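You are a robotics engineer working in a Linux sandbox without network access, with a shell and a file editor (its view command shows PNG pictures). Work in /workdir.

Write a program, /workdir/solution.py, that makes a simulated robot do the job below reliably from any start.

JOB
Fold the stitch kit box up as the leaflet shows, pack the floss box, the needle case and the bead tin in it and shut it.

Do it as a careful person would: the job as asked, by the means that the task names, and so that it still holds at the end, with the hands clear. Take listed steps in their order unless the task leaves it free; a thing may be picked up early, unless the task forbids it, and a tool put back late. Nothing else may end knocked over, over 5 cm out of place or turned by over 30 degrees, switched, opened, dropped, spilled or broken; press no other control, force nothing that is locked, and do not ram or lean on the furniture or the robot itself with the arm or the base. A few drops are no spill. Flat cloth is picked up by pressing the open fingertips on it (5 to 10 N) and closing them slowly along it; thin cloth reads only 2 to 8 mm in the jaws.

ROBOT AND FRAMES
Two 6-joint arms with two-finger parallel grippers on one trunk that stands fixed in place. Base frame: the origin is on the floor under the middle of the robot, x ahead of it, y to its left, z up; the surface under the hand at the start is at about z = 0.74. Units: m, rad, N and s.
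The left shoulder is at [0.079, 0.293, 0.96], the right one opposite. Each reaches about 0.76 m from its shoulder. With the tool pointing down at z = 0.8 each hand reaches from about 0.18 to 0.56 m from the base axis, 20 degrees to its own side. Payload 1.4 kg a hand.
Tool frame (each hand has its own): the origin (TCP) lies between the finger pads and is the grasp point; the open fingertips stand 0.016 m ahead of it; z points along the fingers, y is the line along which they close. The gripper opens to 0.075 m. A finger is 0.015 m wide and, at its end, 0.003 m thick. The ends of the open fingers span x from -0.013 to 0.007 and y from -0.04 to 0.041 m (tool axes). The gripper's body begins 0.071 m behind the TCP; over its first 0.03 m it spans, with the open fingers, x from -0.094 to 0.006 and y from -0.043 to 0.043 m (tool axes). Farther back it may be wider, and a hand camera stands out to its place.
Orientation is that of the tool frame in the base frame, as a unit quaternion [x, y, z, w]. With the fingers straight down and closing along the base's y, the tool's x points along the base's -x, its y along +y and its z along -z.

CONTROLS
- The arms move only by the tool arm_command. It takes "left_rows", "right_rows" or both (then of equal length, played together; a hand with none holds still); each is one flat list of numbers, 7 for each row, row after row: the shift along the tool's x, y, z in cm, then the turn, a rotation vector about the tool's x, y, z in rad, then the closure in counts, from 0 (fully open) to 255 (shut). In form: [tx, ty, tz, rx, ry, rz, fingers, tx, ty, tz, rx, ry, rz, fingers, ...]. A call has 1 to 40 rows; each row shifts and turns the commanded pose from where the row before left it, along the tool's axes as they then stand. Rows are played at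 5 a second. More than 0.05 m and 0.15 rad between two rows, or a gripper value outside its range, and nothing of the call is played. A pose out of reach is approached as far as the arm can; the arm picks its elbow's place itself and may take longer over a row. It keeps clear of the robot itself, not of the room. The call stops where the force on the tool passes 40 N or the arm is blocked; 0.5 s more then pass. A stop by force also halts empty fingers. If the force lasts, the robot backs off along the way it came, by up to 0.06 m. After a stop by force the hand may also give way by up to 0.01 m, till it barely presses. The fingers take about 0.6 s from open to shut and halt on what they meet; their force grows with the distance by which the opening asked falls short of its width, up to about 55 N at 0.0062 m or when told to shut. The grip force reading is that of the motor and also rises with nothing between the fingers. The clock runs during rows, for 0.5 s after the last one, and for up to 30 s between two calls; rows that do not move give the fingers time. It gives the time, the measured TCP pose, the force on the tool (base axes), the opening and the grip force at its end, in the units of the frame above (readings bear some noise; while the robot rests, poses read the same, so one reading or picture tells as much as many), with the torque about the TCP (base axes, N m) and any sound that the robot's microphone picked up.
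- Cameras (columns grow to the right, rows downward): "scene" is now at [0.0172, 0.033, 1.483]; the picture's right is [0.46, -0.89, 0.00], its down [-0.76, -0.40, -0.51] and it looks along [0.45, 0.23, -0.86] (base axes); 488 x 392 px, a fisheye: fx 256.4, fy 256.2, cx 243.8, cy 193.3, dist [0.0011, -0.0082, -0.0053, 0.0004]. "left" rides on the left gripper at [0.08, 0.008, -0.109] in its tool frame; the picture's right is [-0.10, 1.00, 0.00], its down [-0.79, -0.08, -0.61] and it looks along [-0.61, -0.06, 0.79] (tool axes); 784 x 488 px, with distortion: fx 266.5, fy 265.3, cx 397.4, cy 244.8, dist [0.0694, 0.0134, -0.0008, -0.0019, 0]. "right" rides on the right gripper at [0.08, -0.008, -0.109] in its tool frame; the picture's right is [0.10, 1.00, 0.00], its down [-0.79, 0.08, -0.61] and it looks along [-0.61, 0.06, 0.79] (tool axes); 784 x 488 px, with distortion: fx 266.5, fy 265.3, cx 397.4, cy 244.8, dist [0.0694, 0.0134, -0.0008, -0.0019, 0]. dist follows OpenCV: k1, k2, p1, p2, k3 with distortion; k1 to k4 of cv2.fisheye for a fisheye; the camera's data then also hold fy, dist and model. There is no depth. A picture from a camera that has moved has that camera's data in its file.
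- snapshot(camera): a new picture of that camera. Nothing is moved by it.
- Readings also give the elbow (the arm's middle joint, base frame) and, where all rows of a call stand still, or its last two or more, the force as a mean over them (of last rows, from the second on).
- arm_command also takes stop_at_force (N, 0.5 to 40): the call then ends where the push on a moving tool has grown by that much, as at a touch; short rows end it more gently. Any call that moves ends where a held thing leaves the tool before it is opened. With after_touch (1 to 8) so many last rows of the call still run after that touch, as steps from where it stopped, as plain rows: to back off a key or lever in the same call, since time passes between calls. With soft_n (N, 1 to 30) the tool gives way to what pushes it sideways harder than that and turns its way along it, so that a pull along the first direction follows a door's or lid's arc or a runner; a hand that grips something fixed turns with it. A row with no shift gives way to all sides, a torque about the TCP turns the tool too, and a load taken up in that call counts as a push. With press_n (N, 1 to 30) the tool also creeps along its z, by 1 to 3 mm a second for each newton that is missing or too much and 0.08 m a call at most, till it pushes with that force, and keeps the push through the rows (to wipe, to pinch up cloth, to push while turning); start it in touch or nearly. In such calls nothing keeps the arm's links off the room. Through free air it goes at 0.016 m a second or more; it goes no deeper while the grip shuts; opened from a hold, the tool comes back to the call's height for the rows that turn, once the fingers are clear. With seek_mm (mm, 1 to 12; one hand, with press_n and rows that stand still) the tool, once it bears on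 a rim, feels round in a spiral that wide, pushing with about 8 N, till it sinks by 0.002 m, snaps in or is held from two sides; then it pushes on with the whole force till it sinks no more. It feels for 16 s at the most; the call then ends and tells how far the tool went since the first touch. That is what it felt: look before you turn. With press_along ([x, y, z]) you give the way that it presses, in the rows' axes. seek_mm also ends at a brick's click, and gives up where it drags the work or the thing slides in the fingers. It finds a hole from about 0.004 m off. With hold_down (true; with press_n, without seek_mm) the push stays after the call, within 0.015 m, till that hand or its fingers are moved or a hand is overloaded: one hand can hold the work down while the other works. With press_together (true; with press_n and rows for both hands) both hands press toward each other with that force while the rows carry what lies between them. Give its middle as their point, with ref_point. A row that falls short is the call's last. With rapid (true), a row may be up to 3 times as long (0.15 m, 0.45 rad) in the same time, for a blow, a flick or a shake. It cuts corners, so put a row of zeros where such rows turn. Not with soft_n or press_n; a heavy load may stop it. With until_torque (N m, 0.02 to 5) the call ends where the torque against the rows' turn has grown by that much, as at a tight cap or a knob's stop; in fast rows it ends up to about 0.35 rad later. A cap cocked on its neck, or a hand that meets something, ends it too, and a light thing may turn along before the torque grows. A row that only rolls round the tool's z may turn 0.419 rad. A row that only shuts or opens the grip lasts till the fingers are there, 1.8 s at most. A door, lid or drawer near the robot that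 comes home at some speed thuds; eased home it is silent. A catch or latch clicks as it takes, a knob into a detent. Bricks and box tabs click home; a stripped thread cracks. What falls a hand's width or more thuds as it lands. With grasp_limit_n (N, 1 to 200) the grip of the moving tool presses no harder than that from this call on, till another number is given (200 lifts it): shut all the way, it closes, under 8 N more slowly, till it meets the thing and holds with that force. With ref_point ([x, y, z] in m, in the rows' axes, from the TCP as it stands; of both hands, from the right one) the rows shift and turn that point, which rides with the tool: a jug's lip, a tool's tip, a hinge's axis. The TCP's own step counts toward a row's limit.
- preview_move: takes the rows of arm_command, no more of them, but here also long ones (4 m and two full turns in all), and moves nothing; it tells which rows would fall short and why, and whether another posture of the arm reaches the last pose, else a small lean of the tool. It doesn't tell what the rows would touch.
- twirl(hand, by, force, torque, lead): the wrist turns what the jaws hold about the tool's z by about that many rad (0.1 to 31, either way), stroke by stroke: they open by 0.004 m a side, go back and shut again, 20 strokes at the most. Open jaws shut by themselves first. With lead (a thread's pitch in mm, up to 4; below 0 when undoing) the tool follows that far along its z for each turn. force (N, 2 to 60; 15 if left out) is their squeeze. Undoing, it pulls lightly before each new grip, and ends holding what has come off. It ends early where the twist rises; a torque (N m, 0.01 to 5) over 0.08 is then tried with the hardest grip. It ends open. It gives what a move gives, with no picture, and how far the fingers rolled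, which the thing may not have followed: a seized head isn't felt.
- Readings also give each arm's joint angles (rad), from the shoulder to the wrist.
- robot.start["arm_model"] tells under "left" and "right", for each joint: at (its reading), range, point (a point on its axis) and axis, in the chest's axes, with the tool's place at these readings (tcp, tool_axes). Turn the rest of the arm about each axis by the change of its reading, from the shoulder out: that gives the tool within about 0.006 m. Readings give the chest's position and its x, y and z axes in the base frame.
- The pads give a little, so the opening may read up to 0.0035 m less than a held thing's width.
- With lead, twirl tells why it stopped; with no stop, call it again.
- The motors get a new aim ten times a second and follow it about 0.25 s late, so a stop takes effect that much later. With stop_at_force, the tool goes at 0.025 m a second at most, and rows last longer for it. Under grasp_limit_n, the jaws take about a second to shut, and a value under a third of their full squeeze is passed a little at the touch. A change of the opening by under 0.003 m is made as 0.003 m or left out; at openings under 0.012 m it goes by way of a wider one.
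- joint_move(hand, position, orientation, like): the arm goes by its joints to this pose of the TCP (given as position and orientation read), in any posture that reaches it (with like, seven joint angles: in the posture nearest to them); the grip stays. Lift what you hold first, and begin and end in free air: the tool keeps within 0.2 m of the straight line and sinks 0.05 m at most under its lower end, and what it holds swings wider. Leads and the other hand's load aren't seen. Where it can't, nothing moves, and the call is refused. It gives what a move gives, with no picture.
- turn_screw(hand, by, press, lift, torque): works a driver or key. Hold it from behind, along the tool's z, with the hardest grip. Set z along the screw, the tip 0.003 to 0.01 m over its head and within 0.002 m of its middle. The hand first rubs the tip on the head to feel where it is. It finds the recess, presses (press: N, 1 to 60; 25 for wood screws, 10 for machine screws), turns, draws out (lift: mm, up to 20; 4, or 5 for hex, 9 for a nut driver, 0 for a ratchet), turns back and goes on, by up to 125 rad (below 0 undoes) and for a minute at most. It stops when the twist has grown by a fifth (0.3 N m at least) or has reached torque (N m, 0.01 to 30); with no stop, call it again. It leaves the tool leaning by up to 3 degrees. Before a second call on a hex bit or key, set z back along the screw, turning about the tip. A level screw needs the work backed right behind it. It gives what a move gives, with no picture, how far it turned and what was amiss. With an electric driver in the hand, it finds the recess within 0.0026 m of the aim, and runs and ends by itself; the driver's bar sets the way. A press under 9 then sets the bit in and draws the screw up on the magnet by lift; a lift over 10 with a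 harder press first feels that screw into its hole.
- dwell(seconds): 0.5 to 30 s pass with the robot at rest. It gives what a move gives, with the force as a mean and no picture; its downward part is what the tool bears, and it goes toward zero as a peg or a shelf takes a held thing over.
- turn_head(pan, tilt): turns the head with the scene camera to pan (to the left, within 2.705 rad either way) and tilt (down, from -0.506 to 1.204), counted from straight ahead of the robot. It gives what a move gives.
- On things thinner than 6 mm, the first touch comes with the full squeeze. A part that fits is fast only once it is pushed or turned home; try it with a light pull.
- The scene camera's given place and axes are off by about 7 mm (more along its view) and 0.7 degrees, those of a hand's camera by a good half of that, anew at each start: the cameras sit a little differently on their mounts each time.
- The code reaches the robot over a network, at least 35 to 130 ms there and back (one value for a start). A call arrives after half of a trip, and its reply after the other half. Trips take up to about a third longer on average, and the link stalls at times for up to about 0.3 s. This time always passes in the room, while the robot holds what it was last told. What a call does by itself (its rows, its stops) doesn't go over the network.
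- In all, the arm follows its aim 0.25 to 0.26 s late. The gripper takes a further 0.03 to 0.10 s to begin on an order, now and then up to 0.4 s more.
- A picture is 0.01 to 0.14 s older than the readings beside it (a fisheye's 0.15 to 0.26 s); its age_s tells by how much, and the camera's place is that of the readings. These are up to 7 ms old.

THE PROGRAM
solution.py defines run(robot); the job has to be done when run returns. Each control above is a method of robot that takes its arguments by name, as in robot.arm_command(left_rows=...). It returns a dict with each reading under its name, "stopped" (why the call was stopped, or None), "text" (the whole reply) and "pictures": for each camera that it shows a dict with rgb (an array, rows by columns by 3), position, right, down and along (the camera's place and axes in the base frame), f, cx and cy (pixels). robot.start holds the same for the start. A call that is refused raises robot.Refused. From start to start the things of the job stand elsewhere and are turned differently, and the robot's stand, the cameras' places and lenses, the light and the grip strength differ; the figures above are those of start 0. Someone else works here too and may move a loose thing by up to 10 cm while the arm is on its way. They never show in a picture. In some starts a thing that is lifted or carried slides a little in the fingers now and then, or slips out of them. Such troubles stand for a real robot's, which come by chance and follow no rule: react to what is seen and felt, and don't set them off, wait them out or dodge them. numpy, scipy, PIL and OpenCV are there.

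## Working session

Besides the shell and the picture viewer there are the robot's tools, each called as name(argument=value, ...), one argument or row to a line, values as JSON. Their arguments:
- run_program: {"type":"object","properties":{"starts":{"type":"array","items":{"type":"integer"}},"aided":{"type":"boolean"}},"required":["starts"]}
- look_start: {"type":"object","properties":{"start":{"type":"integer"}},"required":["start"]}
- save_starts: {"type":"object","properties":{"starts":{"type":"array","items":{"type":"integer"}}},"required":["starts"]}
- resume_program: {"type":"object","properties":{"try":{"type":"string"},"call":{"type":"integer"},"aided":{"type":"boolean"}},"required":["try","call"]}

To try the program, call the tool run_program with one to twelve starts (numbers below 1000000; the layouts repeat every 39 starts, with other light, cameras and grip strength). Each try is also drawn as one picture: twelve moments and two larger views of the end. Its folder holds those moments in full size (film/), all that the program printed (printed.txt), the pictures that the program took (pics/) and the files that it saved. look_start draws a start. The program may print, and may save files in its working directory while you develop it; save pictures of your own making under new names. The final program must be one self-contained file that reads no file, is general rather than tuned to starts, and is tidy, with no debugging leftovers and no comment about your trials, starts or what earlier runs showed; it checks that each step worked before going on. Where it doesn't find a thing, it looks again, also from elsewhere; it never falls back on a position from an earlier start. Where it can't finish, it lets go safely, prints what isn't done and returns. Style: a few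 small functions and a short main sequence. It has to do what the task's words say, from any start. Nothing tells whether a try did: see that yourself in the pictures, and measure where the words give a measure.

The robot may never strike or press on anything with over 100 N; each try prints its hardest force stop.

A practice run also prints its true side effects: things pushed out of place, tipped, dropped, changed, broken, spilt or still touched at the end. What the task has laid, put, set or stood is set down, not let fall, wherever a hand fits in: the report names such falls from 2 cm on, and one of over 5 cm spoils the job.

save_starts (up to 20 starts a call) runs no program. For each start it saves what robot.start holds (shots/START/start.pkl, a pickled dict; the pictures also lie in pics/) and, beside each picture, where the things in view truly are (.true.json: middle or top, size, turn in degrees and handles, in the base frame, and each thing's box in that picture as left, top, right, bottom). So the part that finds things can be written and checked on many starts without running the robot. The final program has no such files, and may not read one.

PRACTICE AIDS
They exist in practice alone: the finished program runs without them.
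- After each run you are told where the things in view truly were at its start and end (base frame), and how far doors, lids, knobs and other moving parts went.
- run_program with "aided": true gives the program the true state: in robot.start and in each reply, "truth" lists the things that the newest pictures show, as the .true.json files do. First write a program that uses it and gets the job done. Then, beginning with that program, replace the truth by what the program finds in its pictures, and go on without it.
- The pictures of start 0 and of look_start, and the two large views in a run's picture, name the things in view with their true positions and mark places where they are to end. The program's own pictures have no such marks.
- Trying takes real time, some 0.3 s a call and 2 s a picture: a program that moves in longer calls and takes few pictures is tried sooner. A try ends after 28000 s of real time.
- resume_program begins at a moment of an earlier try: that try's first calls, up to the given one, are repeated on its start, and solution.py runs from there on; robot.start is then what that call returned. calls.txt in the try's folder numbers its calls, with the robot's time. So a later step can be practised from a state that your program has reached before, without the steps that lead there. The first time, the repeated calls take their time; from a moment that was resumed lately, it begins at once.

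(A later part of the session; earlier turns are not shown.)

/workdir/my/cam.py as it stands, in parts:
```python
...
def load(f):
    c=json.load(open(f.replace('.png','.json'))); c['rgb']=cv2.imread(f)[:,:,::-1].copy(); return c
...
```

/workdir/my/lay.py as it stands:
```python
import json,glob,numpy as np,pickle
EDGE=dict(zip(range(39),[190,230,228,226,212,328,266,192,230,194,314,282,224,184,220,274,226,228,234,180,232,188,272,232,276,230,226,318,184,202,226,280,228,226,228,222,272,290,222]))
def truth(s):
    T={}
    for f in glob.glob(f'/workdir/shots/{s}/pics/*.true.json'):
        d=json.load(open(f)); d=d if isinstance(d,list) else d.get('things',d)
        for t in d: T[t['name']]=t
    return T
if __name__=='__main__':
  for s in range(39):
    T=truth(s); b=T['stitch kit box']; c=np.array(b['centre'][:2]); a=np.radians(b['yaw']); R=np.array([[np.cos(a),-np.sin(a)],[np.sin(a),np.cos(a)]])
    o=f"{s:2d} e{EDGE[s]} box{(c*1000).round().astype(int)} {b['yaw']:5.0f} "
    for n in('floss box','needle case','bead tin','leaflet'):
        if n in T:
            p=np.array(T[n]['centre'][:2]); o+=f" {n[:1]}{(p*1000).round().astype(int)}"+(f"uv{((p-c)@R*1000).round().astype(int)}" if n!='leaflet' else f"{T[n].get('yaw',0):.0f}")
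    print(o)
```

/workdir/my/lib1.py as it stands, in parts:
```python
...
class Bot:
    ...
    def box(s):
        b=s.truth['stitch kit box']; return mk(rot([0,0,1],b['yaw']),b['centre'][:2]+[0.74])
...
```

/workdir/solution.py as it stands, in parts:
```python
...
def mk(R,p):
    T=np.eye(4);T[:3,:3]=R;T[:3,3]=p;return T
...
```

```bash
mkdir -p /workdir/src; cd /workdir; cat > src/a_geom.py <<'E'
import cv2
import numpy as np
from scipy.spatial.transform import Rotation

# Lengths are in mm and angles in degrees; heights count from the table top.
TABLE_Z = 740.0
X, Y, Z = np.eye(3)


def unit(v):
    return np.asarray(v, float) / np.linalg.norm(v)


def rot(axis, deg):
    return Rotation.from_rotvec(unit(axis) * np.radians(deg)).as_matrix()


def frame(R=np.eye(3), p=(0, 0, 0)):
    T = np.eye(4)
    T[:3, :3], T[:3, 3] = R, p
    return T


def about(R, point):
    """The rigid motion that turns by R round a point."""
    return frame(R, point - R @ point)


def apply(T, points):
    return np.asarray(points, float) @ T[:3, :3].T + T[:3, 3]


def flat_frame(x, y, yaw):
    return frame(rot(Z, yaw), (x, y, 0))


def wrap(deg):
    return (deg + 180) % 360 - 180


# ---------------------------------------------------------------- the blank
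# Box axes: u along the front wall, v from the front wall to the lid, z up.
CARD = 2.8


def mirrored(half):
    return half + [(-u, v) for u, v in half[::-1]]


def make_panels():
    """name: (parent, a point of its crease, direction away from the crease, outline)"""
    panels = {
        'base': (None, None, None, mirrored([(86.5, -71.6), (86.5, 71.6)])),
        'front': ('base', (0, -71.6), (0, -1), mirrored([(87.8, -119.6), (87.8, -71.6)])),
        'top': ('front', (0, -119.6), (0, -1), mirrored([(84.5, -126.5), (84.5, -119.6)])),
        'inner': ('top', (0, -126.5), (0, -1), mirrored([(81, -170.9), (84.2, -126.5)])),
        'back': ('base', (0, 71.6), (0, 1), mirrored([(86.7, 71.6), (86.7, 119.6)])),
        'lid': ('back', (0, 119.6), (0, 1), mirrored([(83.2, 119.6), (83.2, 252.5)])),
        'flap': ('lid', (0, 252.5), (0, 1), mirrored([(77, 252.5), (77, 272), (73, 285), (65, 292.5)])),
    }
    halves = {
        'side': ('base', (86.5, 0), (1, 0), [(86.5, -68.2), (134.4, -68.2), (134.4, 68.2), (86.5, 68.2)]),
        'front ear': ('side', (0, -68.2), (0, -1), [(90.7, -68.2), (90.7, -126.6), (122.1, -126.6), (132.4, -106.7), (132.6, -68.2)]),
        'back ear': ('side', (0, 68.2), (0, 1), [(90.2, 68.2), (132.6, 68.2), (132.6, 101.7), (122.5, 122.4), (90.2, 122.4)]),
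        'wing': ('lid', (82, 0), (1, 0), [(83.2, 125.2), (93, 127.4), (101.4, 133.6), (113.4, 150.3), (122.1, 167.7), (122.1, 229.2), (83.2, 244.2)]),
        'tab': ('inner', None, None, [(31, -174.4), (64, -174.4), (64, -170.9), (31, -170.9)]),
    }
    for s in (-1, 1):
        for name, (parent, point, out, outline) in halves.items():
            panels[name, s] = ((parent, s) if parent in halves else parent,
                               point and (s * point[0], point[1]), out and (s * out[0], out[1]),
                               [(s * u, v) for u, v in outline[::s]])
    return panels


PANELS = make_panels()
CREASES = [name for name, panel in PANELS.items() if panel[1]]
SLOTS = [[(s * 30, -67.6), (s * 66.5, -67.6), (s * 66.5, -62.9), (s * 30, -62.9)][::-s] for s in (-1, 1)]


def crease(name):
    """A point and the axis of a panel's crease in the flat blank, and the way out from it."""
    _, point, out, _ = PANELS[name]
    out = np.array([*out, 0.0])
    return np.array([*point, CARD / 2]), np.cross(out, Z), out


def panel_frames(root, folds):
    """For each panel, the motion that takes it from the flat blank to its place."""
    frames = {}
    for name, (parent, point, _, _) in PANELS.items():
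        frames[name] = frames[parent] if parent else root
        if point:
            point, axis, _ = crease(name)
            frames[name] = frames[name] @ about(rot(axis, folds[name]), point)
    return frames
E
cat > src/b_vis.py <<'E'


# ---------------------------------------------------------------- pictures
class View:
    """A picture, undistorted and white-balanced, with its camera's place."""

    def __init__(self, picture, pivot=None):
        rgb = picture['rgb']
        h, w = rgb.shape[:2]
        K = np.array([[picture['f'], 0, picture['cx']], [0, picture['fy'], picture['cy']], [0, 0, 1.0]])
        fisheye = picture['model'] == 'fisheye'
        self.f = picture['f'] * (1.5 if fisheye else 1)
        self.size = (2 * w, 2 * h) if fisheye else (w, h)
        self.centre = np.array(self.size) / 2
        pinhole = np.array([[self.f, 0, self.centre[0]], [0, self.f, self.centre[1]], [0, 0, 1]])
        undistort = cv2.fisheye.initUndistortRectifyMap if fisheye else cv2.initUndistortRectifyMap
        maps = undistort(K, np.array(picture['dist'], float), np.eye(3), pinhole, self.size, cv2.CV_32FC1)
        rgb = cv2.remap(cv2.GaussianBlur(rgb.astype(np.float32), (0, 0), 0.6), *maps, cv2.INTER_LINEAR)
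        sample = rgb[::4, ::4].reshape(-1, 3)
        total = sample.sum(1)
        grey = (np.ptp(sample, axis=1) < 0.07 * total) & (total > 30)
        white = np.median(sample[grey & (total >= np.percentile(total[grey], 75))], 0)
        self.rgb = rgb / white.astype(np.float32)
        r, g, b = cv2.split(self.rgb)
        self.light = (r + g + b) / 3
        brown = np.minimum(r - b, 2.6 * np.minimum(g - b, r - g + 0.02)) / (self.light + 0.03)
        self.card = np.clip((brown - 0.16) / 0.12, -1, 1)
        self.card[self.card < 0] *= np.clip((self.light[self.card < 0] - 0.27) / 0.15, 0, 1)
        axes = np.column_stack([picture[k] for k in ('right', 'down', 'along')])
        self.read = frame(Rotation.from_matrix(axes).as_matrix(), np.array(picture['position']) * 1000 - TABLE_Z * Z)
        self.pivot = self.read[:3, 3] if pivot is None else pivot
        self.spread = np.array([7, 7, 9, 0.7, 0.7, 0.7] if fisheye else [8, 8, 8, 4, 4, 4])
        self.prior = np.zeros(6)
        self.error = np.zeros(6)

    def correction(self):
        """The motion from where the camera is read to where it truly is."""
        turn = Rotation.from_rotvec(np.radians(self.error[3:])).as_matrix()
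        return frame(p=self.error[:3]) @ about(turn, self.pivot)

    def pose(self):
        return self.correction() @ self.read

    def project(self, points):
        q = apply(np.linalg.inv(self.pose()), points)
        return q[:, :2] / np.maximum(q[:, 2:], 1) * self.f + self.centre, q

    def ground(self, pixels, height=0.0):
        """Where the rays through these pixels meet a level plane."""
        T = self.pose()
        rays = np.column_stack([(np.asarray(pixels) - self.centre) / self.f, np.ones(len(pixels))]) @ T[:3, :3].T
        return T[:3, 3] + rays * ((height - T[2, 3]) / np.minimum(rays[:, 2:], -1e-3))

    def inside(self, pixels, margin=2):
        return ((pixels > margin) & (pixels < np.array(self.size) - 1 - margin)).all(-1)


def lookup(image, pixels):
    pixels = np.asarray(pixels, np.float32).reshape(len(pixels), -1, 2)
    return cv2.remap(image, pixels[..., 0], pixels[..., 1], cv2.INTER_LINEAR)


def rim_samples(outline, spacing=5.0):
    """Points along both faces' edges of a panel, and the edges' directions."""
    points, tangents = [], []
    for a, b in zip(np.array(outline), np.roll(outline, -1, 0)):
        n = max(1, int(np.linalg.norm(b - a) / spacing))
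        for z in (0, CARD):
            points += [[*(a + (b - a) * (i + 0.5) / n), z] for i in range(n)]
            tangents += [[*unit(b - a), 0]] * n
    return np.array(points), np.array(tangents)


RIMS = {name: rim_samples(panel[3]) for name, panel in PANELS.items()}
RIMS['base'] = tuple(np.vstack(parts) for parts in zip(RIMS['base'], *[rim_samples(slot, 4) for slot in SLOTS]))
CORNERS = {name: np.array([(*p, z) for p in panel[3] for z in (0, CARD)]) for name, panel in PANELS.items()}


def ancestors(name):
    return [name] + ancestors(PANELS[name][0]) if name else []


def silhouette(view, frames):
    """The pixels that the card would cover."""
    mask = np.zeros(view.size[::-1], np.uint8)
    for name, T in frames.items():
        pixels, q = view.project(apply(T, np.vstack([CORNERS[name], RIMS[name][0]])))
        pixels = pixels[q[:, 2] > 15]
        if len(pixels) > 2:
            cv2.fillConvexPoly(mask, cv2.convexHull((pixels * 16).astype(np.int32)), 1, shift=4)
        if name == 'base':
            for slot in SLOTS:
                faces = [view.project(apply(T, [(*p, z) for p in slot])) for z in (0, CARD)]
                if min(q[:, 2].min() for _, q in faces) > 15:
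                    area, hole = cv2.intersectConvexConvex(*[pixels.astype(np.float32) for pixels, _ in faces])
                    if area > 20:
                        cv2.fillConvexPoly(mask, (hole * 16).astype(np.int32), 0, shift=4)
    return mask.astype(np.float32)


def outline_offsets(view, frames, reach):
    """Seek the card's outline across the model's. Gives, for each point of it: its panel, its
    place, the pixels that it moves per mm, the pixels that it is off and the variance of that."""
    mask = silhouette(view, frames)
    names = np.concatenate([[i] * len(RIMS[name][0]) for i, name in enumerate(frames)])
    points = np.vstack([apply(T, RIMS[name][0]) for name, T in frames.items()])
    tangents = np.vstack([RIMS[name][1] @ T[:3, :3].T for name, T in frames.items()])
    pixels, q = view.project(points)
    along = view.project(points + tangents)[0] - pixels
    normals = along[:, ::-1] * (1, -1) / (np.linalg.norm(along, axis=1, keepdims=True) + 1e-9)
    ahead, behind = (lookup(mask, pixels + s * 1.5 * normals)[:, 0] for s in (1, -1))
    normals *= np.sign(behind - ahead)[:, None]
    steps = np.arange(-reach, reach) + 0.5
    lines = pixels[:, None] + steps[:, None] * normals[:, None]
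    keep = (q[:, 2] > 30) & view.inside(pixels) & (abs(behind - ahead) > 0.7)
    if not keep.any():
        return None
    names, points, q, normals, lines = (a[keep] for a in (names, points, q, normals, lines))
    covered = lookup(mask, lines) > 0.5
    room = np.minimum(*[np.cumprod(half, 1)[:, 2:].sum(1) for half in
                        (covered[:, reach - 1::-1] | (steps[reach:] < 2), ~covered[:, reach:] | (steps[reach:] < 2))]) + 2
    seen = lookup(view.card, lines) * (abs(steps) < room[:, None])
    score = np.cumsum(np.pad(seen, ((0, 0), (1, 0))), 1) * 1.5
    chance = np.exp(score - score.max(1, keepdims=True))
    chance /= chance.sum(1, keepdims=True)
    places = np.arange(-reach, reach + 1)
    offsets = chance @ places
    variance = chance @ places ** 2 - offsets ** 2
    clear = (score.max(1) - np.maximum(score[:, 0], score[:, -1]) > 1.5) & (room > min(reach / 2, 12) - 1)
    slope = np.column_stack([normals, -(normals * q[:, :2]).sum(1) / q[:, 2]]) * view.f / q[:, 2:]
    return tuple(a[clear] for a in (names, points, slope @ view.pose()[:3, :3].T, offsets, variance))


class Box:
    """What is known of the box: its place on the table and the angle of each fold."""

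    def __init__(self, place):
        self.place = np.array(place, float)
        self.folds = dict.fromkeys(CREASES, 0.0)

    def frames(self):
        return panel_frames(flat_frame(*self.place), self.folds)

    def fit(self, views, moved=(5, 5, 3), loose=None, reaches=(48, 32, 24, 16, 10, 6, 6, 4, 4)):
        """Fit the place, the folds in `loose` (name: spread) and the cameras' errors to pictures."""
        loose = loose or {}
        spread = np.concatenate([moved, list(loose.values())] + [v.spread for v in views])
        prior = np.concatenate([self.place, [self.folds[n] for n in loose]] + [v.prior for v in views])
        state = np.concatenate([prior[:3 + len(loose)]] + [v.error for v in views])
        for reach in reaches:
            frames = self.frames()
            rows = [r for r in (self.equations(frames, v, i, len(views), loose, reach) for i, v in enumerate(views)) if r]
            if not rows:
                return 0
            J, offsets, variance = (np.concatenate(part) for part in zip(*rows))
            step = np.zeros(len(state))
            for _ in range(6):
                scale = variance + (reach / 5) ** 2
                weight = 0.1 / scale / (1 + (offsets - J @ step) ** 2 / scale) ** 2
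                step = np.linalg.solve(J.T @ (J * weight[:, None]) + np.diag(spread ** -2.0),
                                       J.T @ (weight * offsets) + (prior - state) / spread ** 2)
            state += step
            self.place = state[:3].copy()
            self.folds.update(zip(loose, state[3:]))
            for view, error in zip(views, state[3 + len(loose):].reshape(-1, 6)):
                view.error = error.copy()
        return int((abs(offsets - J @ step) < 2).sum())

    def equations(self, frames, view, index, count, loose, reach):
        found = outline_offsets(view, frames, reach)
        if found is None:
            return None
        names, points, slope, offsets, variance = found

        def turning(point):
            return np.cross(points - point, slope) * np.pi / 180

        columns = [slope[:, :2], turning(frames['base'][:3, 3])[:, 2]]
        for name in loose:
            point, axis, _ = crease(name)
            carried = np.array([name in ancestors(n) for n in frames])[names]
            columns.append(turning(apply(frames[name], point)) @ (frames[name][:3, :3] @ axis) * carried)
        cameras = np.zeros((len(points), count, 6))
        cameras[:, index] = -np.column_stack([slope, turning(view.pivot + view.error[:3])])
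        return np.column_stack(columns + [cameras.reshape(len(points), 6 * count)]), offsets, variance
E
cat > src/dbg.py <<'E'


TRUE_NAMES = {'front': 'front wall', 'top': 'wall top', 'inner': 'inner wall', 'back': 'back wall', 'lid': 'lid', 'flap': 'lid flap'}
for _s, _n in ((-1, 'left'), (1, 'right')):
    TRUE_NAMES.update({('side', _s): _n + ' side', ('front ear', _s): _n + ' front ear', ('back ear', _s): _n + ' back ear', ('wing', _s): _n + ' lid wing'})
SHORT = {k: ''.join(w[0] for w in v.split()).upper() for k, v in TRUE_NAMES.items()}
SHORT['lid'] = 'LID'; SHORT['flap'] = 'FL'
np.set_printoptions(precision=1, suppress=True, linewidth=200)


def overlay(view, box):
    im = np.clip(view.rgb[:, :, ::-1] * 210, 0, 255).astype(np.uint8).copy()
    for name, T in box.frames().items():
        pts = np.array([(*p, CARD) for p in PANELS[name][3]])
        for a, b in zip(pts, np.roll(pts, -1, 0)):
            px, q = view.project(apply(T, a + (b - a) * np.linspace(0, 1, 12)[:, None]))
            px = px[q[:, 2] > 15]
            if len(px) > 1:
                cv2.polylines(im, [(px * 16).astype(np.int32)], False, (0, 255, 0), 1, cv2.LINE_AA, 4)
    return im
E
cat > my/load.py <<'E'
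import json,glob,pickle,sys,time
for _f in ('a_geom','b_vis','dbg'): exec(open(f'/workdir/src/{_f}.py').read())
sys.path.insert(0,'/workdir/my')
import lay
def pic(f):
    c=json.load(open(f.replace('.png','.json'))); c['rgb']=cv2.imread(f)[:,:,::-1].copy(); return c
def grid(ims,cols=2,w=784):
    ims=[cv2.resize(i,(w,int(w*488/784)),interpolation=cv2.INTER_AREA) for i in ims]
    while len(ims)%cols: ims.append(ims[0]*0)
    cv2.imwrite('/workdir/my/a.png',np.vstack([np.hstack(ims[i:i+cols]) for i in range(0,len(ims),cols)]))
E
cat > my/t6.py <<'E'
exec(open('/workdir/my/load.py').read())
ims=[]
for s in range(0,39,2):
    d=pickle.load(open(f'shots/{s}/start.pkl','rb')); T=lay.truth(s)['stitch kit box']
    o=f'{s:2d}'
    for c in('scene','left'):
        b=Box([T['centre'][0]*1000,T['centre'][1]*1000,T['yaw']])
        t=time.time(); v=View(d['pictures'][c],None if c=='scene' else np.array(d[c+'_position'])*1000-TABLE_Z*Z); t1=time.time()
        n=b.fit([v],moved=(.1,.1,.1)); o+=f' {c} n{n} {v.error} {t1-t:.2f} {time.time()-t1:.2f}s'
        if s in(0,2,4): ims.append(overlay(v,b))
    print(o)
grid(ims,2)
E
python3 my/t6.py
```

```text
 0 scene n384 [-4.2 -5.4  3.8 -0.7 -0.1 -0.1] 0.06 0.06s left n350 [ 0.1 -2.1 -6.9  0.2 -0.2  1.5] 0.03 0.07s
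 2 scene n357 [ 2.2 -2.5 -5.1 -0.3  0.1  0.4] 0.07 0.06s left n394 [ 1.7  1.7 -2.9  2.7  0.1 -0.8] 0.02 0.07s
 4 scene n280 [  9.   -0.3 -12.8  -0.1  -0.6  -0.3] 0.07 0.06s left n276 [-0.4  2.2 -5.  -0.3  0.5 -1.2] 0.02 0.07s
 6 scene n365 [ 0.9 -3.4  6.5  0.1 -0.5 -0.5] 0.06 0.07s left n301 [ 0.  -5.6  0.2  2.1 -3.8 -0.1] 0.02 0.07s
 8 scene n373 [-3.1  0.4  6.2  0.4  0.2 -0.4] 0.06 0.07s left n316 [ 3.7  1.1 -0.5  1.3 -0.  -3.1] 0.02 0.07s
10 scene n392 [ 3.4 -0.1 -1.8  0.3 -0.6 -0.3] 0.06 0.07s left n262 [-0.5 -2.  -3.1  0.8 -0.2 -0.1] 0.02 0.07s
12 scene n369 [-1.8 -0.2  4.3  0.5 -0.2 -0.6] 0.07 0.07s left n339 [-6.8  5.   3.9  2.7  2.6  0.6] 0.02 0.06s
14 scene n358 [ 0.6 -0.2  1.6  0.2 -0.2  0.1] 0.06 0.05s left n307 [-1.8 -5.3 -2.3 -1.9 -1.6 -0.3] 0.02 0.05s
16 scene n348 [ 1.1  0.2 -3.8 -0.1  0.1  0.1] 0.05 0.07s left n344 [ 0.6 -0.3 -5.   1.4 -1.7 -0.3] 0.02 0.07s
18 scene n387 [ -0.2   4.2 -10.2   0.3   0.4   0.3] 0.06 0.07s left n313 [ 1.8  1.3 -2.3 -1.1  0.1  1.5] 0.02 0.07s
20 scene n363 [-1.  -0.6 -2.3 -0.1  0.3 -0.1] 0.06 0.05s left n304 [ 0.3  5.2 -6.6  0.8  0.4 -4.2] 0.02 0.04s
22 scene n349 [  6.1  -0.1 -13.8  -0.3  -0.1  -0.2] 0.05 0.05s left n324 [10.1  1.3 -8.5  1.5 -1.  -1.7] 0.02 0.04s
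24 scene n318 [ 1.  -3.9 -4.9 -0.3  0.1 -0.5] 0.05 0.05s left n312 [10.8  6.4 -1.   2.2  1.1  0.2] 0.02 0.04s
26 scene n416 [-6.9 -4.5 13.3 -0.4 -0.1  0. ] 0.06 0.07s left n329 [  5.9  12.5 -10.5   5.3  -0.    0.2] 0.02 0.07s
28 scene n404 [ 3.2 -0.7 -4.6 -0.7 -0.4  0.1] 0.05 0.05s left n362 [-0.2  0.4 -4.7 -0.  -2.2  1.1] 0.02 0.05s
30 scene n342 [-6.8 -1.6 13.9  0.2 -0.2 -0. ] 0.05 0.05s left n362 [-3.4  0.6 -6.6  1.1  1.1  0.4] 0.02 0.05s
32 scene n392 [-2.3 -0.3  2.5 -0.1  0.1 -0.3] 0.05 0.05s left n392 [-0.6 -7.2 -0.3 -2.  -4.8 -1.5] 0.02 0.05s
34 scene n385 [ 1.1  2.8 -6.3 -0.2  0.   0. ] 0.05 0.05s left n359 [-3.8 -0.9 -0.  -1.  -1.7  1.3] 0.02 0.04s
36 scene n330 [-0.2  5.3  3.5  0.5 -0.2  0.4] 0.07 0.07s left n277 [ 2.   3.5 -5.8  1.3 -0.4 -1.4] 0.02 0.06s
38 scene n241 [ 4.3  2.7 -5.   0.5 -0.2 -0.3] 0.06 0.07s left n219 [-1.4 -6.9 -0.9  0.  -3.7  0. ] 0.02 0.06s
```

View /workdir/my/a.png

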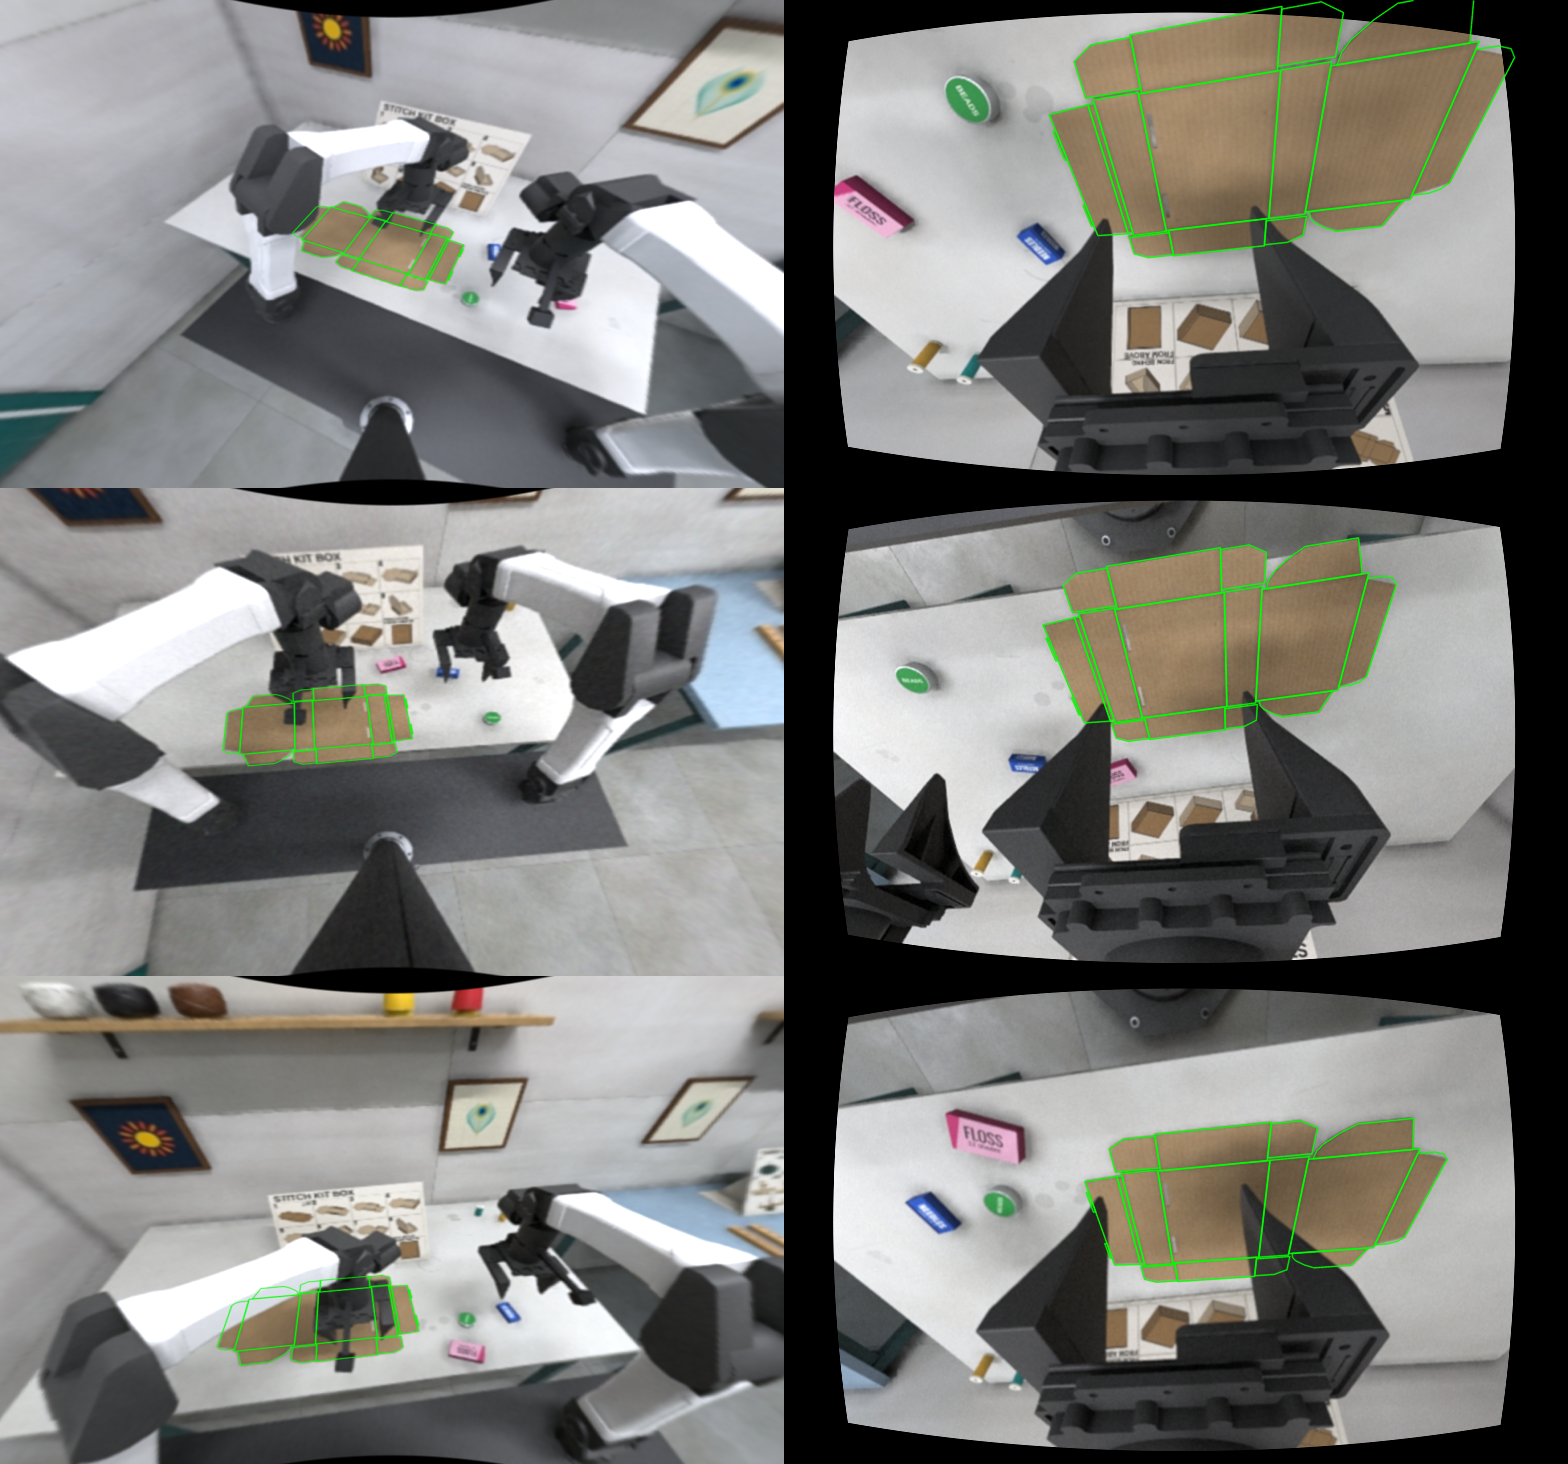

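```bash
cd /workdir; cat > my/t7.py <<'E'
exec(open('/workdir/my/load.py').read())
ims=[];res={'left':[],'right':[]}
for s in range(39):
    d=pickle.load(open(f'shots/{s}/start.pkl','rb'))
    for c in('left','right'):
        T=frame(Rotation.from_quat(d[c+'_orientation']).as_matrix(),np.array(d[c+'_position'])*1000-TABLE_Z*Z)
        v=View(d['pictures'][c]); E=np.linalg.inv(T)@v.read
        px,q=v.project(apply(T,[(0,-39,16),(0,39,16)]))
        tips=[]
        for p in px:
            x,y=p.astype(int); w=v.light[y-30:y+30,x-30:x+30]; w=cv2.resize(w,None,fx=4,fy=4,interpolation=cv2.INTER_CUBIC)
            m=(w<0.36).astype(np.uint8); n,l=cv2.connectedComponents(m); k=np.bincount(l[-1][l[-1]>0]).argmax()
            yy,xx=np.nonzero(l==k); top=yy.min(); tips.append((xx[yy<top+12].mean()/4+x-30-.375,top/4+y-30-.375))
        tips=np.array(tips); rays=np.column_stack([(tips-v.centre)/v.f,[1,1]])@E[:3,:3].T
        # tips differ only in y by 78
        t=np.linalg.lstsq(np.column_stack([-rays[0],rays[1]]),[0,78,0],rcond=None)[0]
        mid=E[:3,3]+(rays[0]*t[0]+rays[1]*t[1])/2; res[c].append(mid)
        if s<3:
            x,y=px.mean(0).astype(int); im=np.clip(v.rgb[y-40:y+100,x-112:x+112,::-1]*400,0,255).astype(np.uint8); im=cv2.resize(im,None,fx=4,fy=4,interpolation=cv2.INTER_CUBIC)
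            for p in px: cv2.circle(im,tuple(((p-[x-112,y-40])*4).astype(int)),4,(0,0,255),-1)
            for p in tips: cv2.circle(im,tuple(((p-[x-112,y-40])*4).astype(int)),4,(0,255,0),-1)
            ims.append(im); print(E[:3,3],d[c+'_grip_width'])
for c in res: r=np.array(res[c]); print(c,np.median(r,0),r.std(0)); print(r.T)
grid(ims[:4],2)
E
python3 my/t7.py
```

```text
[  80.     7.1 -109.4] 0.0749
[  79.4   -9.6 -109.7] 0.0749
[  80.6    7.2 -109.2] 0.0749
[  80.6   -9.  -110.1] 0.0749
[  79.6    8.2 -109.3] 0.0751
[  79.    -6.4 -109.5] 0.0751
left [ 8.3 -0.7 15.2] [4.3 2.8 5.3]
[[ 8.9  8.4  6.9  7.5 17.1  3.6  5.  10.   8.3  2.8  4.2  2.1 -0.5  8.7  8.1  9.6  7.6 10.1  9.5 12.2  6.8  6.1 14.6  8.2 15.5  1.3 12.7  2.9  8.3 11.5  4.8  8.4  9.2 11.8  5.1  3.8  9.1  4.8 20.2]
 [ 1.5 -4.3 -0.7 -1.4  3.5  1.7 -2.3 -1.7  0.7  1.4 -0.3  1.9 -6.3 -1.9 -3.1  1.3 -0.2 -1.1 -3.6 -4.8  0.3  2.3 -4.1 -0.8 -4.7 -0.8 -2.   1.2  2.9  5.   2.3 -0.8  3.1  0.6 -1.5 -2.4 -1.   0.6  7.2]
 [ 9.8 15.2 16.4 15.5 -1.3 15.3 18.6 16.1 15.6 21.6 13.6 21.  19.8 10.1 14.6 11.  12.2 14.2 13.7  7.9 12.2 16.1  6.6 19.5 16.2 16.1 15.8 19.6 10.4 14.3 11.5  8.9 16.6  7.2 15.9 18.  12.6 20.1 -3.1]]
right [ 6.5 -0.5 13.2] [4.5 3.7 6. ]
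[[19.1  5.4  3.2  0.4 13.8  8.8  3.   3.8  0.1 11.4  6.9 12.8 13.3  9.8  9.4  6.6  9.7  5.9  3.3  3.7  4.9  0.8  6.5  4.7  6.7 11.1  2.2 10.1  0.6  7.5 16.9  4.8 11.9  5.4  2.3  7.2  5.9 11.6  4.4]
 [-8.1  2.5  2.3 -1.6 -0.5 -4.7  0.7 -2.4 -3.6 -0.2 -5.7 -1.6 -7.8  1.7 -5.1 -0.5  6.2  5.  -3.1  2.9  2.  -5.1  2.7  1.  -1.6  3.   0.  -4.1  3.1  3.2 -8.2 -1.5  1.7  2.1 -0.5 -5.7  4.4 -3.5 -3.7]
 [-4.3 22.7 19.9 21.5 13.2 11.4  9.9 15.2 19.7 11.8 18.7 12.1  2.9 16.1  4.5  8.2  7.8  8.7 16.6 16.9 13.8 17.  18.9 21.2  8.2 15.3 14.9 11.1 13.7  9.9  0.5 13.2 16.6 20.3 15.3 12.6  6.9  4.8 11. ]]
```

View /workdir/my/a.png

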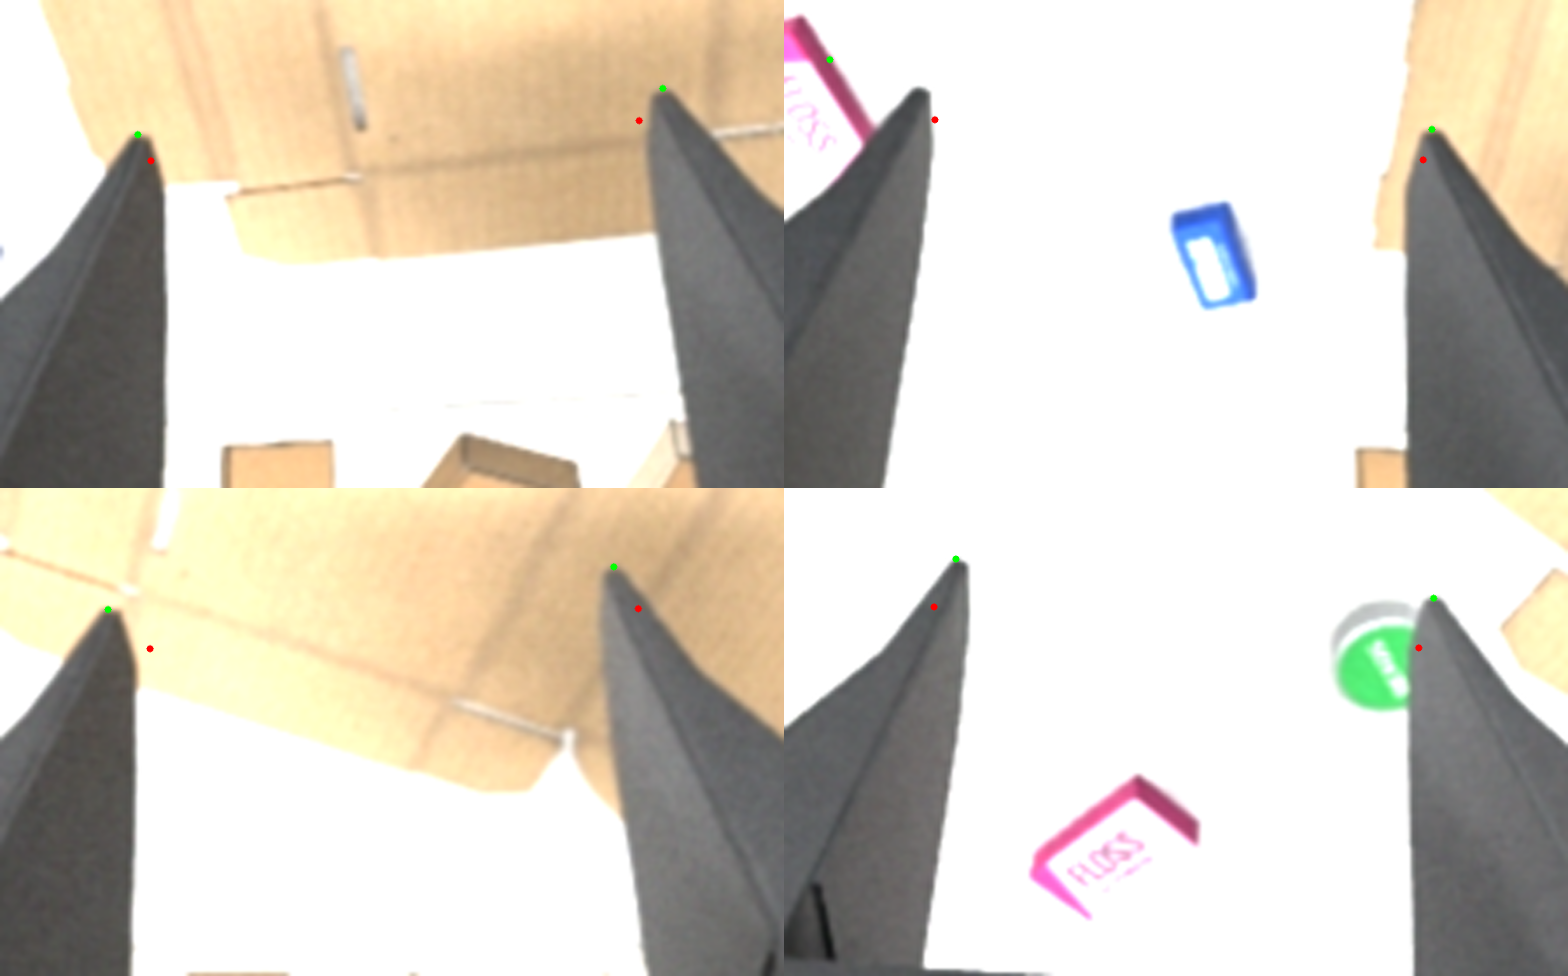

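```bash
cd /workdir; cat > src/c_arm.py <<'E'


# ---------------------------------------------------------------- the arms
TIP = frame(p=(0, 0, 16))
JOINTS = [0, 1, 3, 4, 5, 6]
STIFFNESS = np.array([80, 80, 80, 10, 10, 10]) * 1000.0  # N mm / rad


def rotvec(R):
    return Rotation.from_matrix(R).as_rotvec()


def turned(vector):
    return Rotation.from_rotvec(vector).as_matrix()


def pose(tip, along=-Z, closing=Y):
    """A fingertip pose from the way the fingers point and the line on which they close."""
    z = unit(along)
    y = unit(closing - z * (z @ closing))
    return frame(np.column_stack([np.cross(y, z), y, z]), tip)


def blend(A, B, share):
    return frame(turned(share * rotvec(B[:3, :3] @ A[:3, :3].T)) @ A[:3, :3], A[:3, 3] + share * (B[:3, 3] - A[:3, 3]))


class Hand:
    """One arm. Its poses are those of the point between the fingertips."""

    def __init__(self, name, start):
        self.name = name
        self.side = 1 if name == 'left' else -1
        model = start['arm_model'][name]
        chest = np.array(start['chest position']) * 1000 - TABLE_Z * Z
        self.rest = np.array(model['at'])[JOINTS]
        self.limits = np.array(model['range'])[JOINTS]
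        self.pivots = np.array(model['point'])[JOINTS] * 1000 + chest
        self.axes = np.array([unit(a) for a in model['axis']])[JOINTS]
        self.home = frame(Rotation.from_matrix(np.transpose(model['tool_axes'])).as_matrix(), np.array(model['tcp']) * 1000 + chest) @ TIP
        self.error = np.zeros(6)
        self.mount = np.zeros(3)
        self.note(start)
        self.aim = self.read
        self.gap = 75.0

    def note(self, reply):
        n = self.name
        self.read = frame(Rotation.from_quat(reply[n + '_orientation']).as_matrix(), np.array(reply[n + '_position']) * 1000 - TABLE_Z * Z) @ TIP
        self.joints = np.array(reply[n + '_joint angles'])[JOINTS]
        self.force = np.array(reply[n + '_ft_force'])
        self.width = reply[n + '_grip_width'] * 1000

    def true(self):
        return frame(turned(np.radians(self.error[3:])) @ self.read[:3, :3], self.read[:3, 3] + self.error[:3])

    def tip(self):
        return self.true()[:3, 3]

    def forward(self, joints):
        """The pose at these joint angles, and its Jacobian."""
        T, pivots, axes = np.eye(4), [], []
        for pivot, axis, angle in zip(self.pivots, self.axes, joints - self.rest):
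            pivots.append(apply(T, pivot))
            axes.append(T[:3, :3] @ axis)
            T = T @ about(turned(axis * angle), pivot)
        T = T @ self.home
        return T, np.vstack([np.cross(axes, T[:3, 3] - pivots).T, np.transpose(axes)])

    def solve(self, target):
        """Joint angles for a pose, and the mm by which they miss it."""
        joints, weight = np.array([0.5 * -self.side, 0.9, 1.1, 0.6, 1.57, 0]), np.array([1, 1, 1, 200, 200, 200])
        for _ in range(40):
            T, J = self.forward(joints)
            miss = weight * np.r_[target[:3, 3] - T[:3, 3], rotvec(target[:3, :3] @ T[:3, :3].T)]
            if np.linalg.norm(miss) < 0.1:
                break
            J = J * weight[:, None]
            step = J.T @ np.linalg.solve(J @ J.T + 100 * np.eye(6), miss)
            joints = np.clip(joints + step / max(1, abs(step).max() / 0.4), *self.limits.T)
        return joints, np.linalg.norm(miss)

    def aim_for(self, target, push=None):
        """The command that brings the fingertips to a true pose while they push with a force."""
        target = frame(turned(-np.radians(self.error[3:])) @ target[:3, :3], target[:3, 3] - self.error[:3])
        if push is None:
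            return target
        joints = self.solve(target)[0]
        T, J = self.forward(joints)
        return target @ np.linalg.inv(T) @ self.forward(joints + J[:3].T @ push / STIFFNESS)[0]


class Rig:
    """The robot with its two hands and its cameras."""

    def __init__(self, robot):
        self.robot = robot
        self.left, self.right = self.hands = [Hand(name, robot.start) for name in ('left', 'right')]

    def note(self, reply):
        for hand in self.hands:
            hand.note(reply)
        return reply

    def play(self, paths, speed=30, turn=7, wait=0, **options):
        """Move hands together through lists of (command, gap of the fingers), by at most
        `speed` mm and `turn` degrees a row. Tells whether the moves were made in full."""
        rows = {hand: [] for hand in paths}
        for i in range(max(map(len, paths.values()))):
            legs = {hand: (hand.aim, *path[min(i, len(path) - 1)]) for hand, path in paths.items()}
            count = max(max(np.linalg.norm(b[:3, 3] - a[:3, 3]) / speed, np.degrees(np.linalg.norm(rotvec(a[:3, :3].T @ b[:3, :3]))) / turn)
                        for a, b, _ in legs.values())
            shares = np.linspace(0, 1, max(1, int(np.ceil(count))) + 1)
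            for hand, (a, b, gap) in legs.items():
                gap = hand.gap if gap is None else gap
                tcps = [blend(a, b, s) @ np.linalg.inv(TIP) for s in shares]
                for share, before, after in zip(shares[1:], tcps, tcps[1:]):
                    step = np.linalg.inv(before) @ after
                    rows[hand].append([*step[:3, 3] / 10, *rotvec(step[:3, :3]), 255 * (1 - (hand.gap + share * (gap - hand.gap)) / 75)])
                hand.aim, hand.gap = b, gap
        for hand in rows:
            rows[hand] += [[0] * 6 + rows[hand][-1][6:]] * wait
        for i in range(0, len(rows[hand]), 40):
            reply = self.note(self.robot.arm_command(**{h.name + '_rows': np.ravel(r[i:i + 40]).tolist() for h, r in rows.items()}, **options))
            if reply['stopped'] or 'out of reach' in reply['text']:
                for hand in rows:
                    hand.aim = hand.read
                return False
        return True
E
cat >> src/dbg.py <<'E'


class Spy:
    """Wraps the robot: keeps the truth, prints odd lines."""
    def __init__(self, robot):
        self._r = robot; self.start = robot.start; self.Refused = robot.Refused; self.truth = {}; self.n = 0; self.t = 0; self.note(robot.start)
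    def note(self, r):
        for t in r.get('truth', []): self.truth[t['name']] = t
        self.seen = {t['name'] for t in r.get('truth', [])}; self.t = r.get('time_s', self.t)
    def __getattr__(self, k):
        f = getattr(self._r, k)
        def call(**kw):
            r = f(**kw); self.n += 1; self.note(r); self.last = r
            if k not in ('snapshot', 'preview_move'):
                odd = [l for l in r['text'].split('\n') if not l.startswith(('left_', 'right_', 'time_s', 'chest', 'head', 'left joints', 'right joints', 'truth', 'stops so far'))]
                if odd: print(f'   >>{self.n}', ' | '.join(odd)[:300])
            return r
        return call
    def state(self):
        if 'stitch kit box' not in self.truth: return ''
        b = self.truth['stitch kit box']; o = f"box{np.array(b['centre']) * 1000 - [0, 0, 740]} {b['yaw']:.0f} t{b['tilt']:.0f}"
        for k, n in TRUE_NAMES.items():
            t = self.truth.get('stitch kit box ' + n)
            if t and abs(t['now']) > 0.9: o += f" {SHORT[k]}{t['now']:.0f}" + ('' if t['name'] in self.seen else '?')
        return o
    def box(self):
        b = self.truth['stitch kit box']; B = Box([b['centre'][0] * 1000, b['centre'][1] * 1000, b['yaw']])
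        for k, n in TRUE_NAMES.items(): B.folds[k] = self.truth.get('stitch kit box ' + n, {'now': 0})['now']
        return B


def show(rig, tag, *hands):
    spy = rig.robot; o = f'{spy.n:3d} {tag:9s} t{spy.t:.0f}'
    B = np.linalg.inv(flat_frame(*spy.box().place)) if 'stitch kit box' in spy.truth else np.eye(4)
    for h in hands:
        o += f" {h.name[0]}{apply(B, h.tip())} F{(B[:3, :3] @ -h.force).round().astype(int)}" + (f" w{h.width:.0f}" if h.width > 1 else '')
    print(o, '|', spy.state())
E
cat > my/mk.sh <<'E'
#!/bin/bash
# usage: mk.sh file...  -> solution.py = library + debug + given files
cd /workdir; cat src/[a-c]_*.py src/dbg.py "$@" > solution.py
E
chmod +x my/mk.sh; cat > my/e1.py <<'E'

def run(robot):
    import pickle
    rig=Rig(Spy(robot)); log=[]
    rig.play({rig.left:[(pose((330,330,150)),0)]})
    h=rig.right
    for p,al in (((400,-130,0),(0,0.3,-1)),((300,-200,0),(0,0,-1)),((450,-150,0),(0.3,0.1,-1))):
        p=np.array(p,float)
        rig.play({h:[(pose(p+[0,0,40],al),0)]})
        rig.play({h:[(pose(p,al),0)]},speed=10)
        for F in ((0,0,-5),(0,0,-10),(0,0,-20),(8,0,-20),(-8,0,-20),(0,8,-20),(0,-8,-20),(0,0,-20),(0,0,-5)):
            rig.play({h:[(h.aim_for(pose(p,al),np.array(F)),0)]},speed=6,wait=3)
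            r=rig.robot.last; print(F,h.read[:3,3]-p,-h.force,np.array(r['right_wrist_torque'])*100,np.degrees(rotvec(h.read[:3,:3]@pose(p,al)[:3,:3].T)))
            log.append((h.aim,h.read,h.joints,{k:v for k,v in r.items() if k not in('pictures','truth')}))
        rig.play({h:[(pose(p+[0,0,40],al),0)]})
    pickle.dump((log,{k:v for k,v in robot.start.items() if k!='pictures'}),open('log.pkl','wb'))
E
my/mk.sh my/e1.py; python3 -c "
import pickle;d=pickle.load(open('shots/2/start.pkl','rb'));print(d.keys());exec(open('solution.py').read())
for n in('left','right'):
  h=Hand(n,d);print(h.forward(h.joints)[0][:3,3],h.read[:3,3],h.joints,h.solve(h.read),h.pivots)"
```

```text
dict_keys(['stopped', 'text', 'time_s', 'left_position', 'left_orientation', 'left_ft_force', 'left_wrist_torque', 'left_grip_width', 'left_gripper_force', 'left_joint angles', 'left_elbow', 'right_position', 'right_orientation', 'right_ft_force', 'right_wrist_torque', 'right_grip_width', 'right_gripper_force', 'right_joint angles', 'right_elbow', 'chest position', 'chest axes', 'head pan, tilt', 'pictures', 'arm_model'])
[261.3  77.5 256.5] [261.3  77.2 256.6] [0.7 0.2 1.4 1.5 1.6 0.7] (array([0.7, 0.2, 1.4, 1.5, 1.6, 0.7]), np.float64(0.004305835758064255)) [[ 60.1 300.1 179. ]
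 [ 74.9 286.7 219.9]
 [119.9 246.1 476.9]
 [305.2  78.7 512.7]
 [334.7  52.  438.9]
 [305.4  78.3 403.4]]
[ 347.1 -188.9  195.6] [ 346.8 -189.3  195.3] [0.3 0.3 1.6 1.2 1.6 0.3] (array([0.3, 0.3, 1.6, 1.2, 1.6, 0.3]), np.float64(0.0040945649922416475)) [[  60.1 -299.9  179. ]
 [  79.1 -293.6  219.9]
 [ 151.1 -269.6  472.7]
 [ 389.7 -190.4  451.7]
 [ 427.7 -177.8  378. ]
 [ 390.3 -190.   342.4]]
<string>:11: RuntimeWarning: invalid value encountered in divide
```

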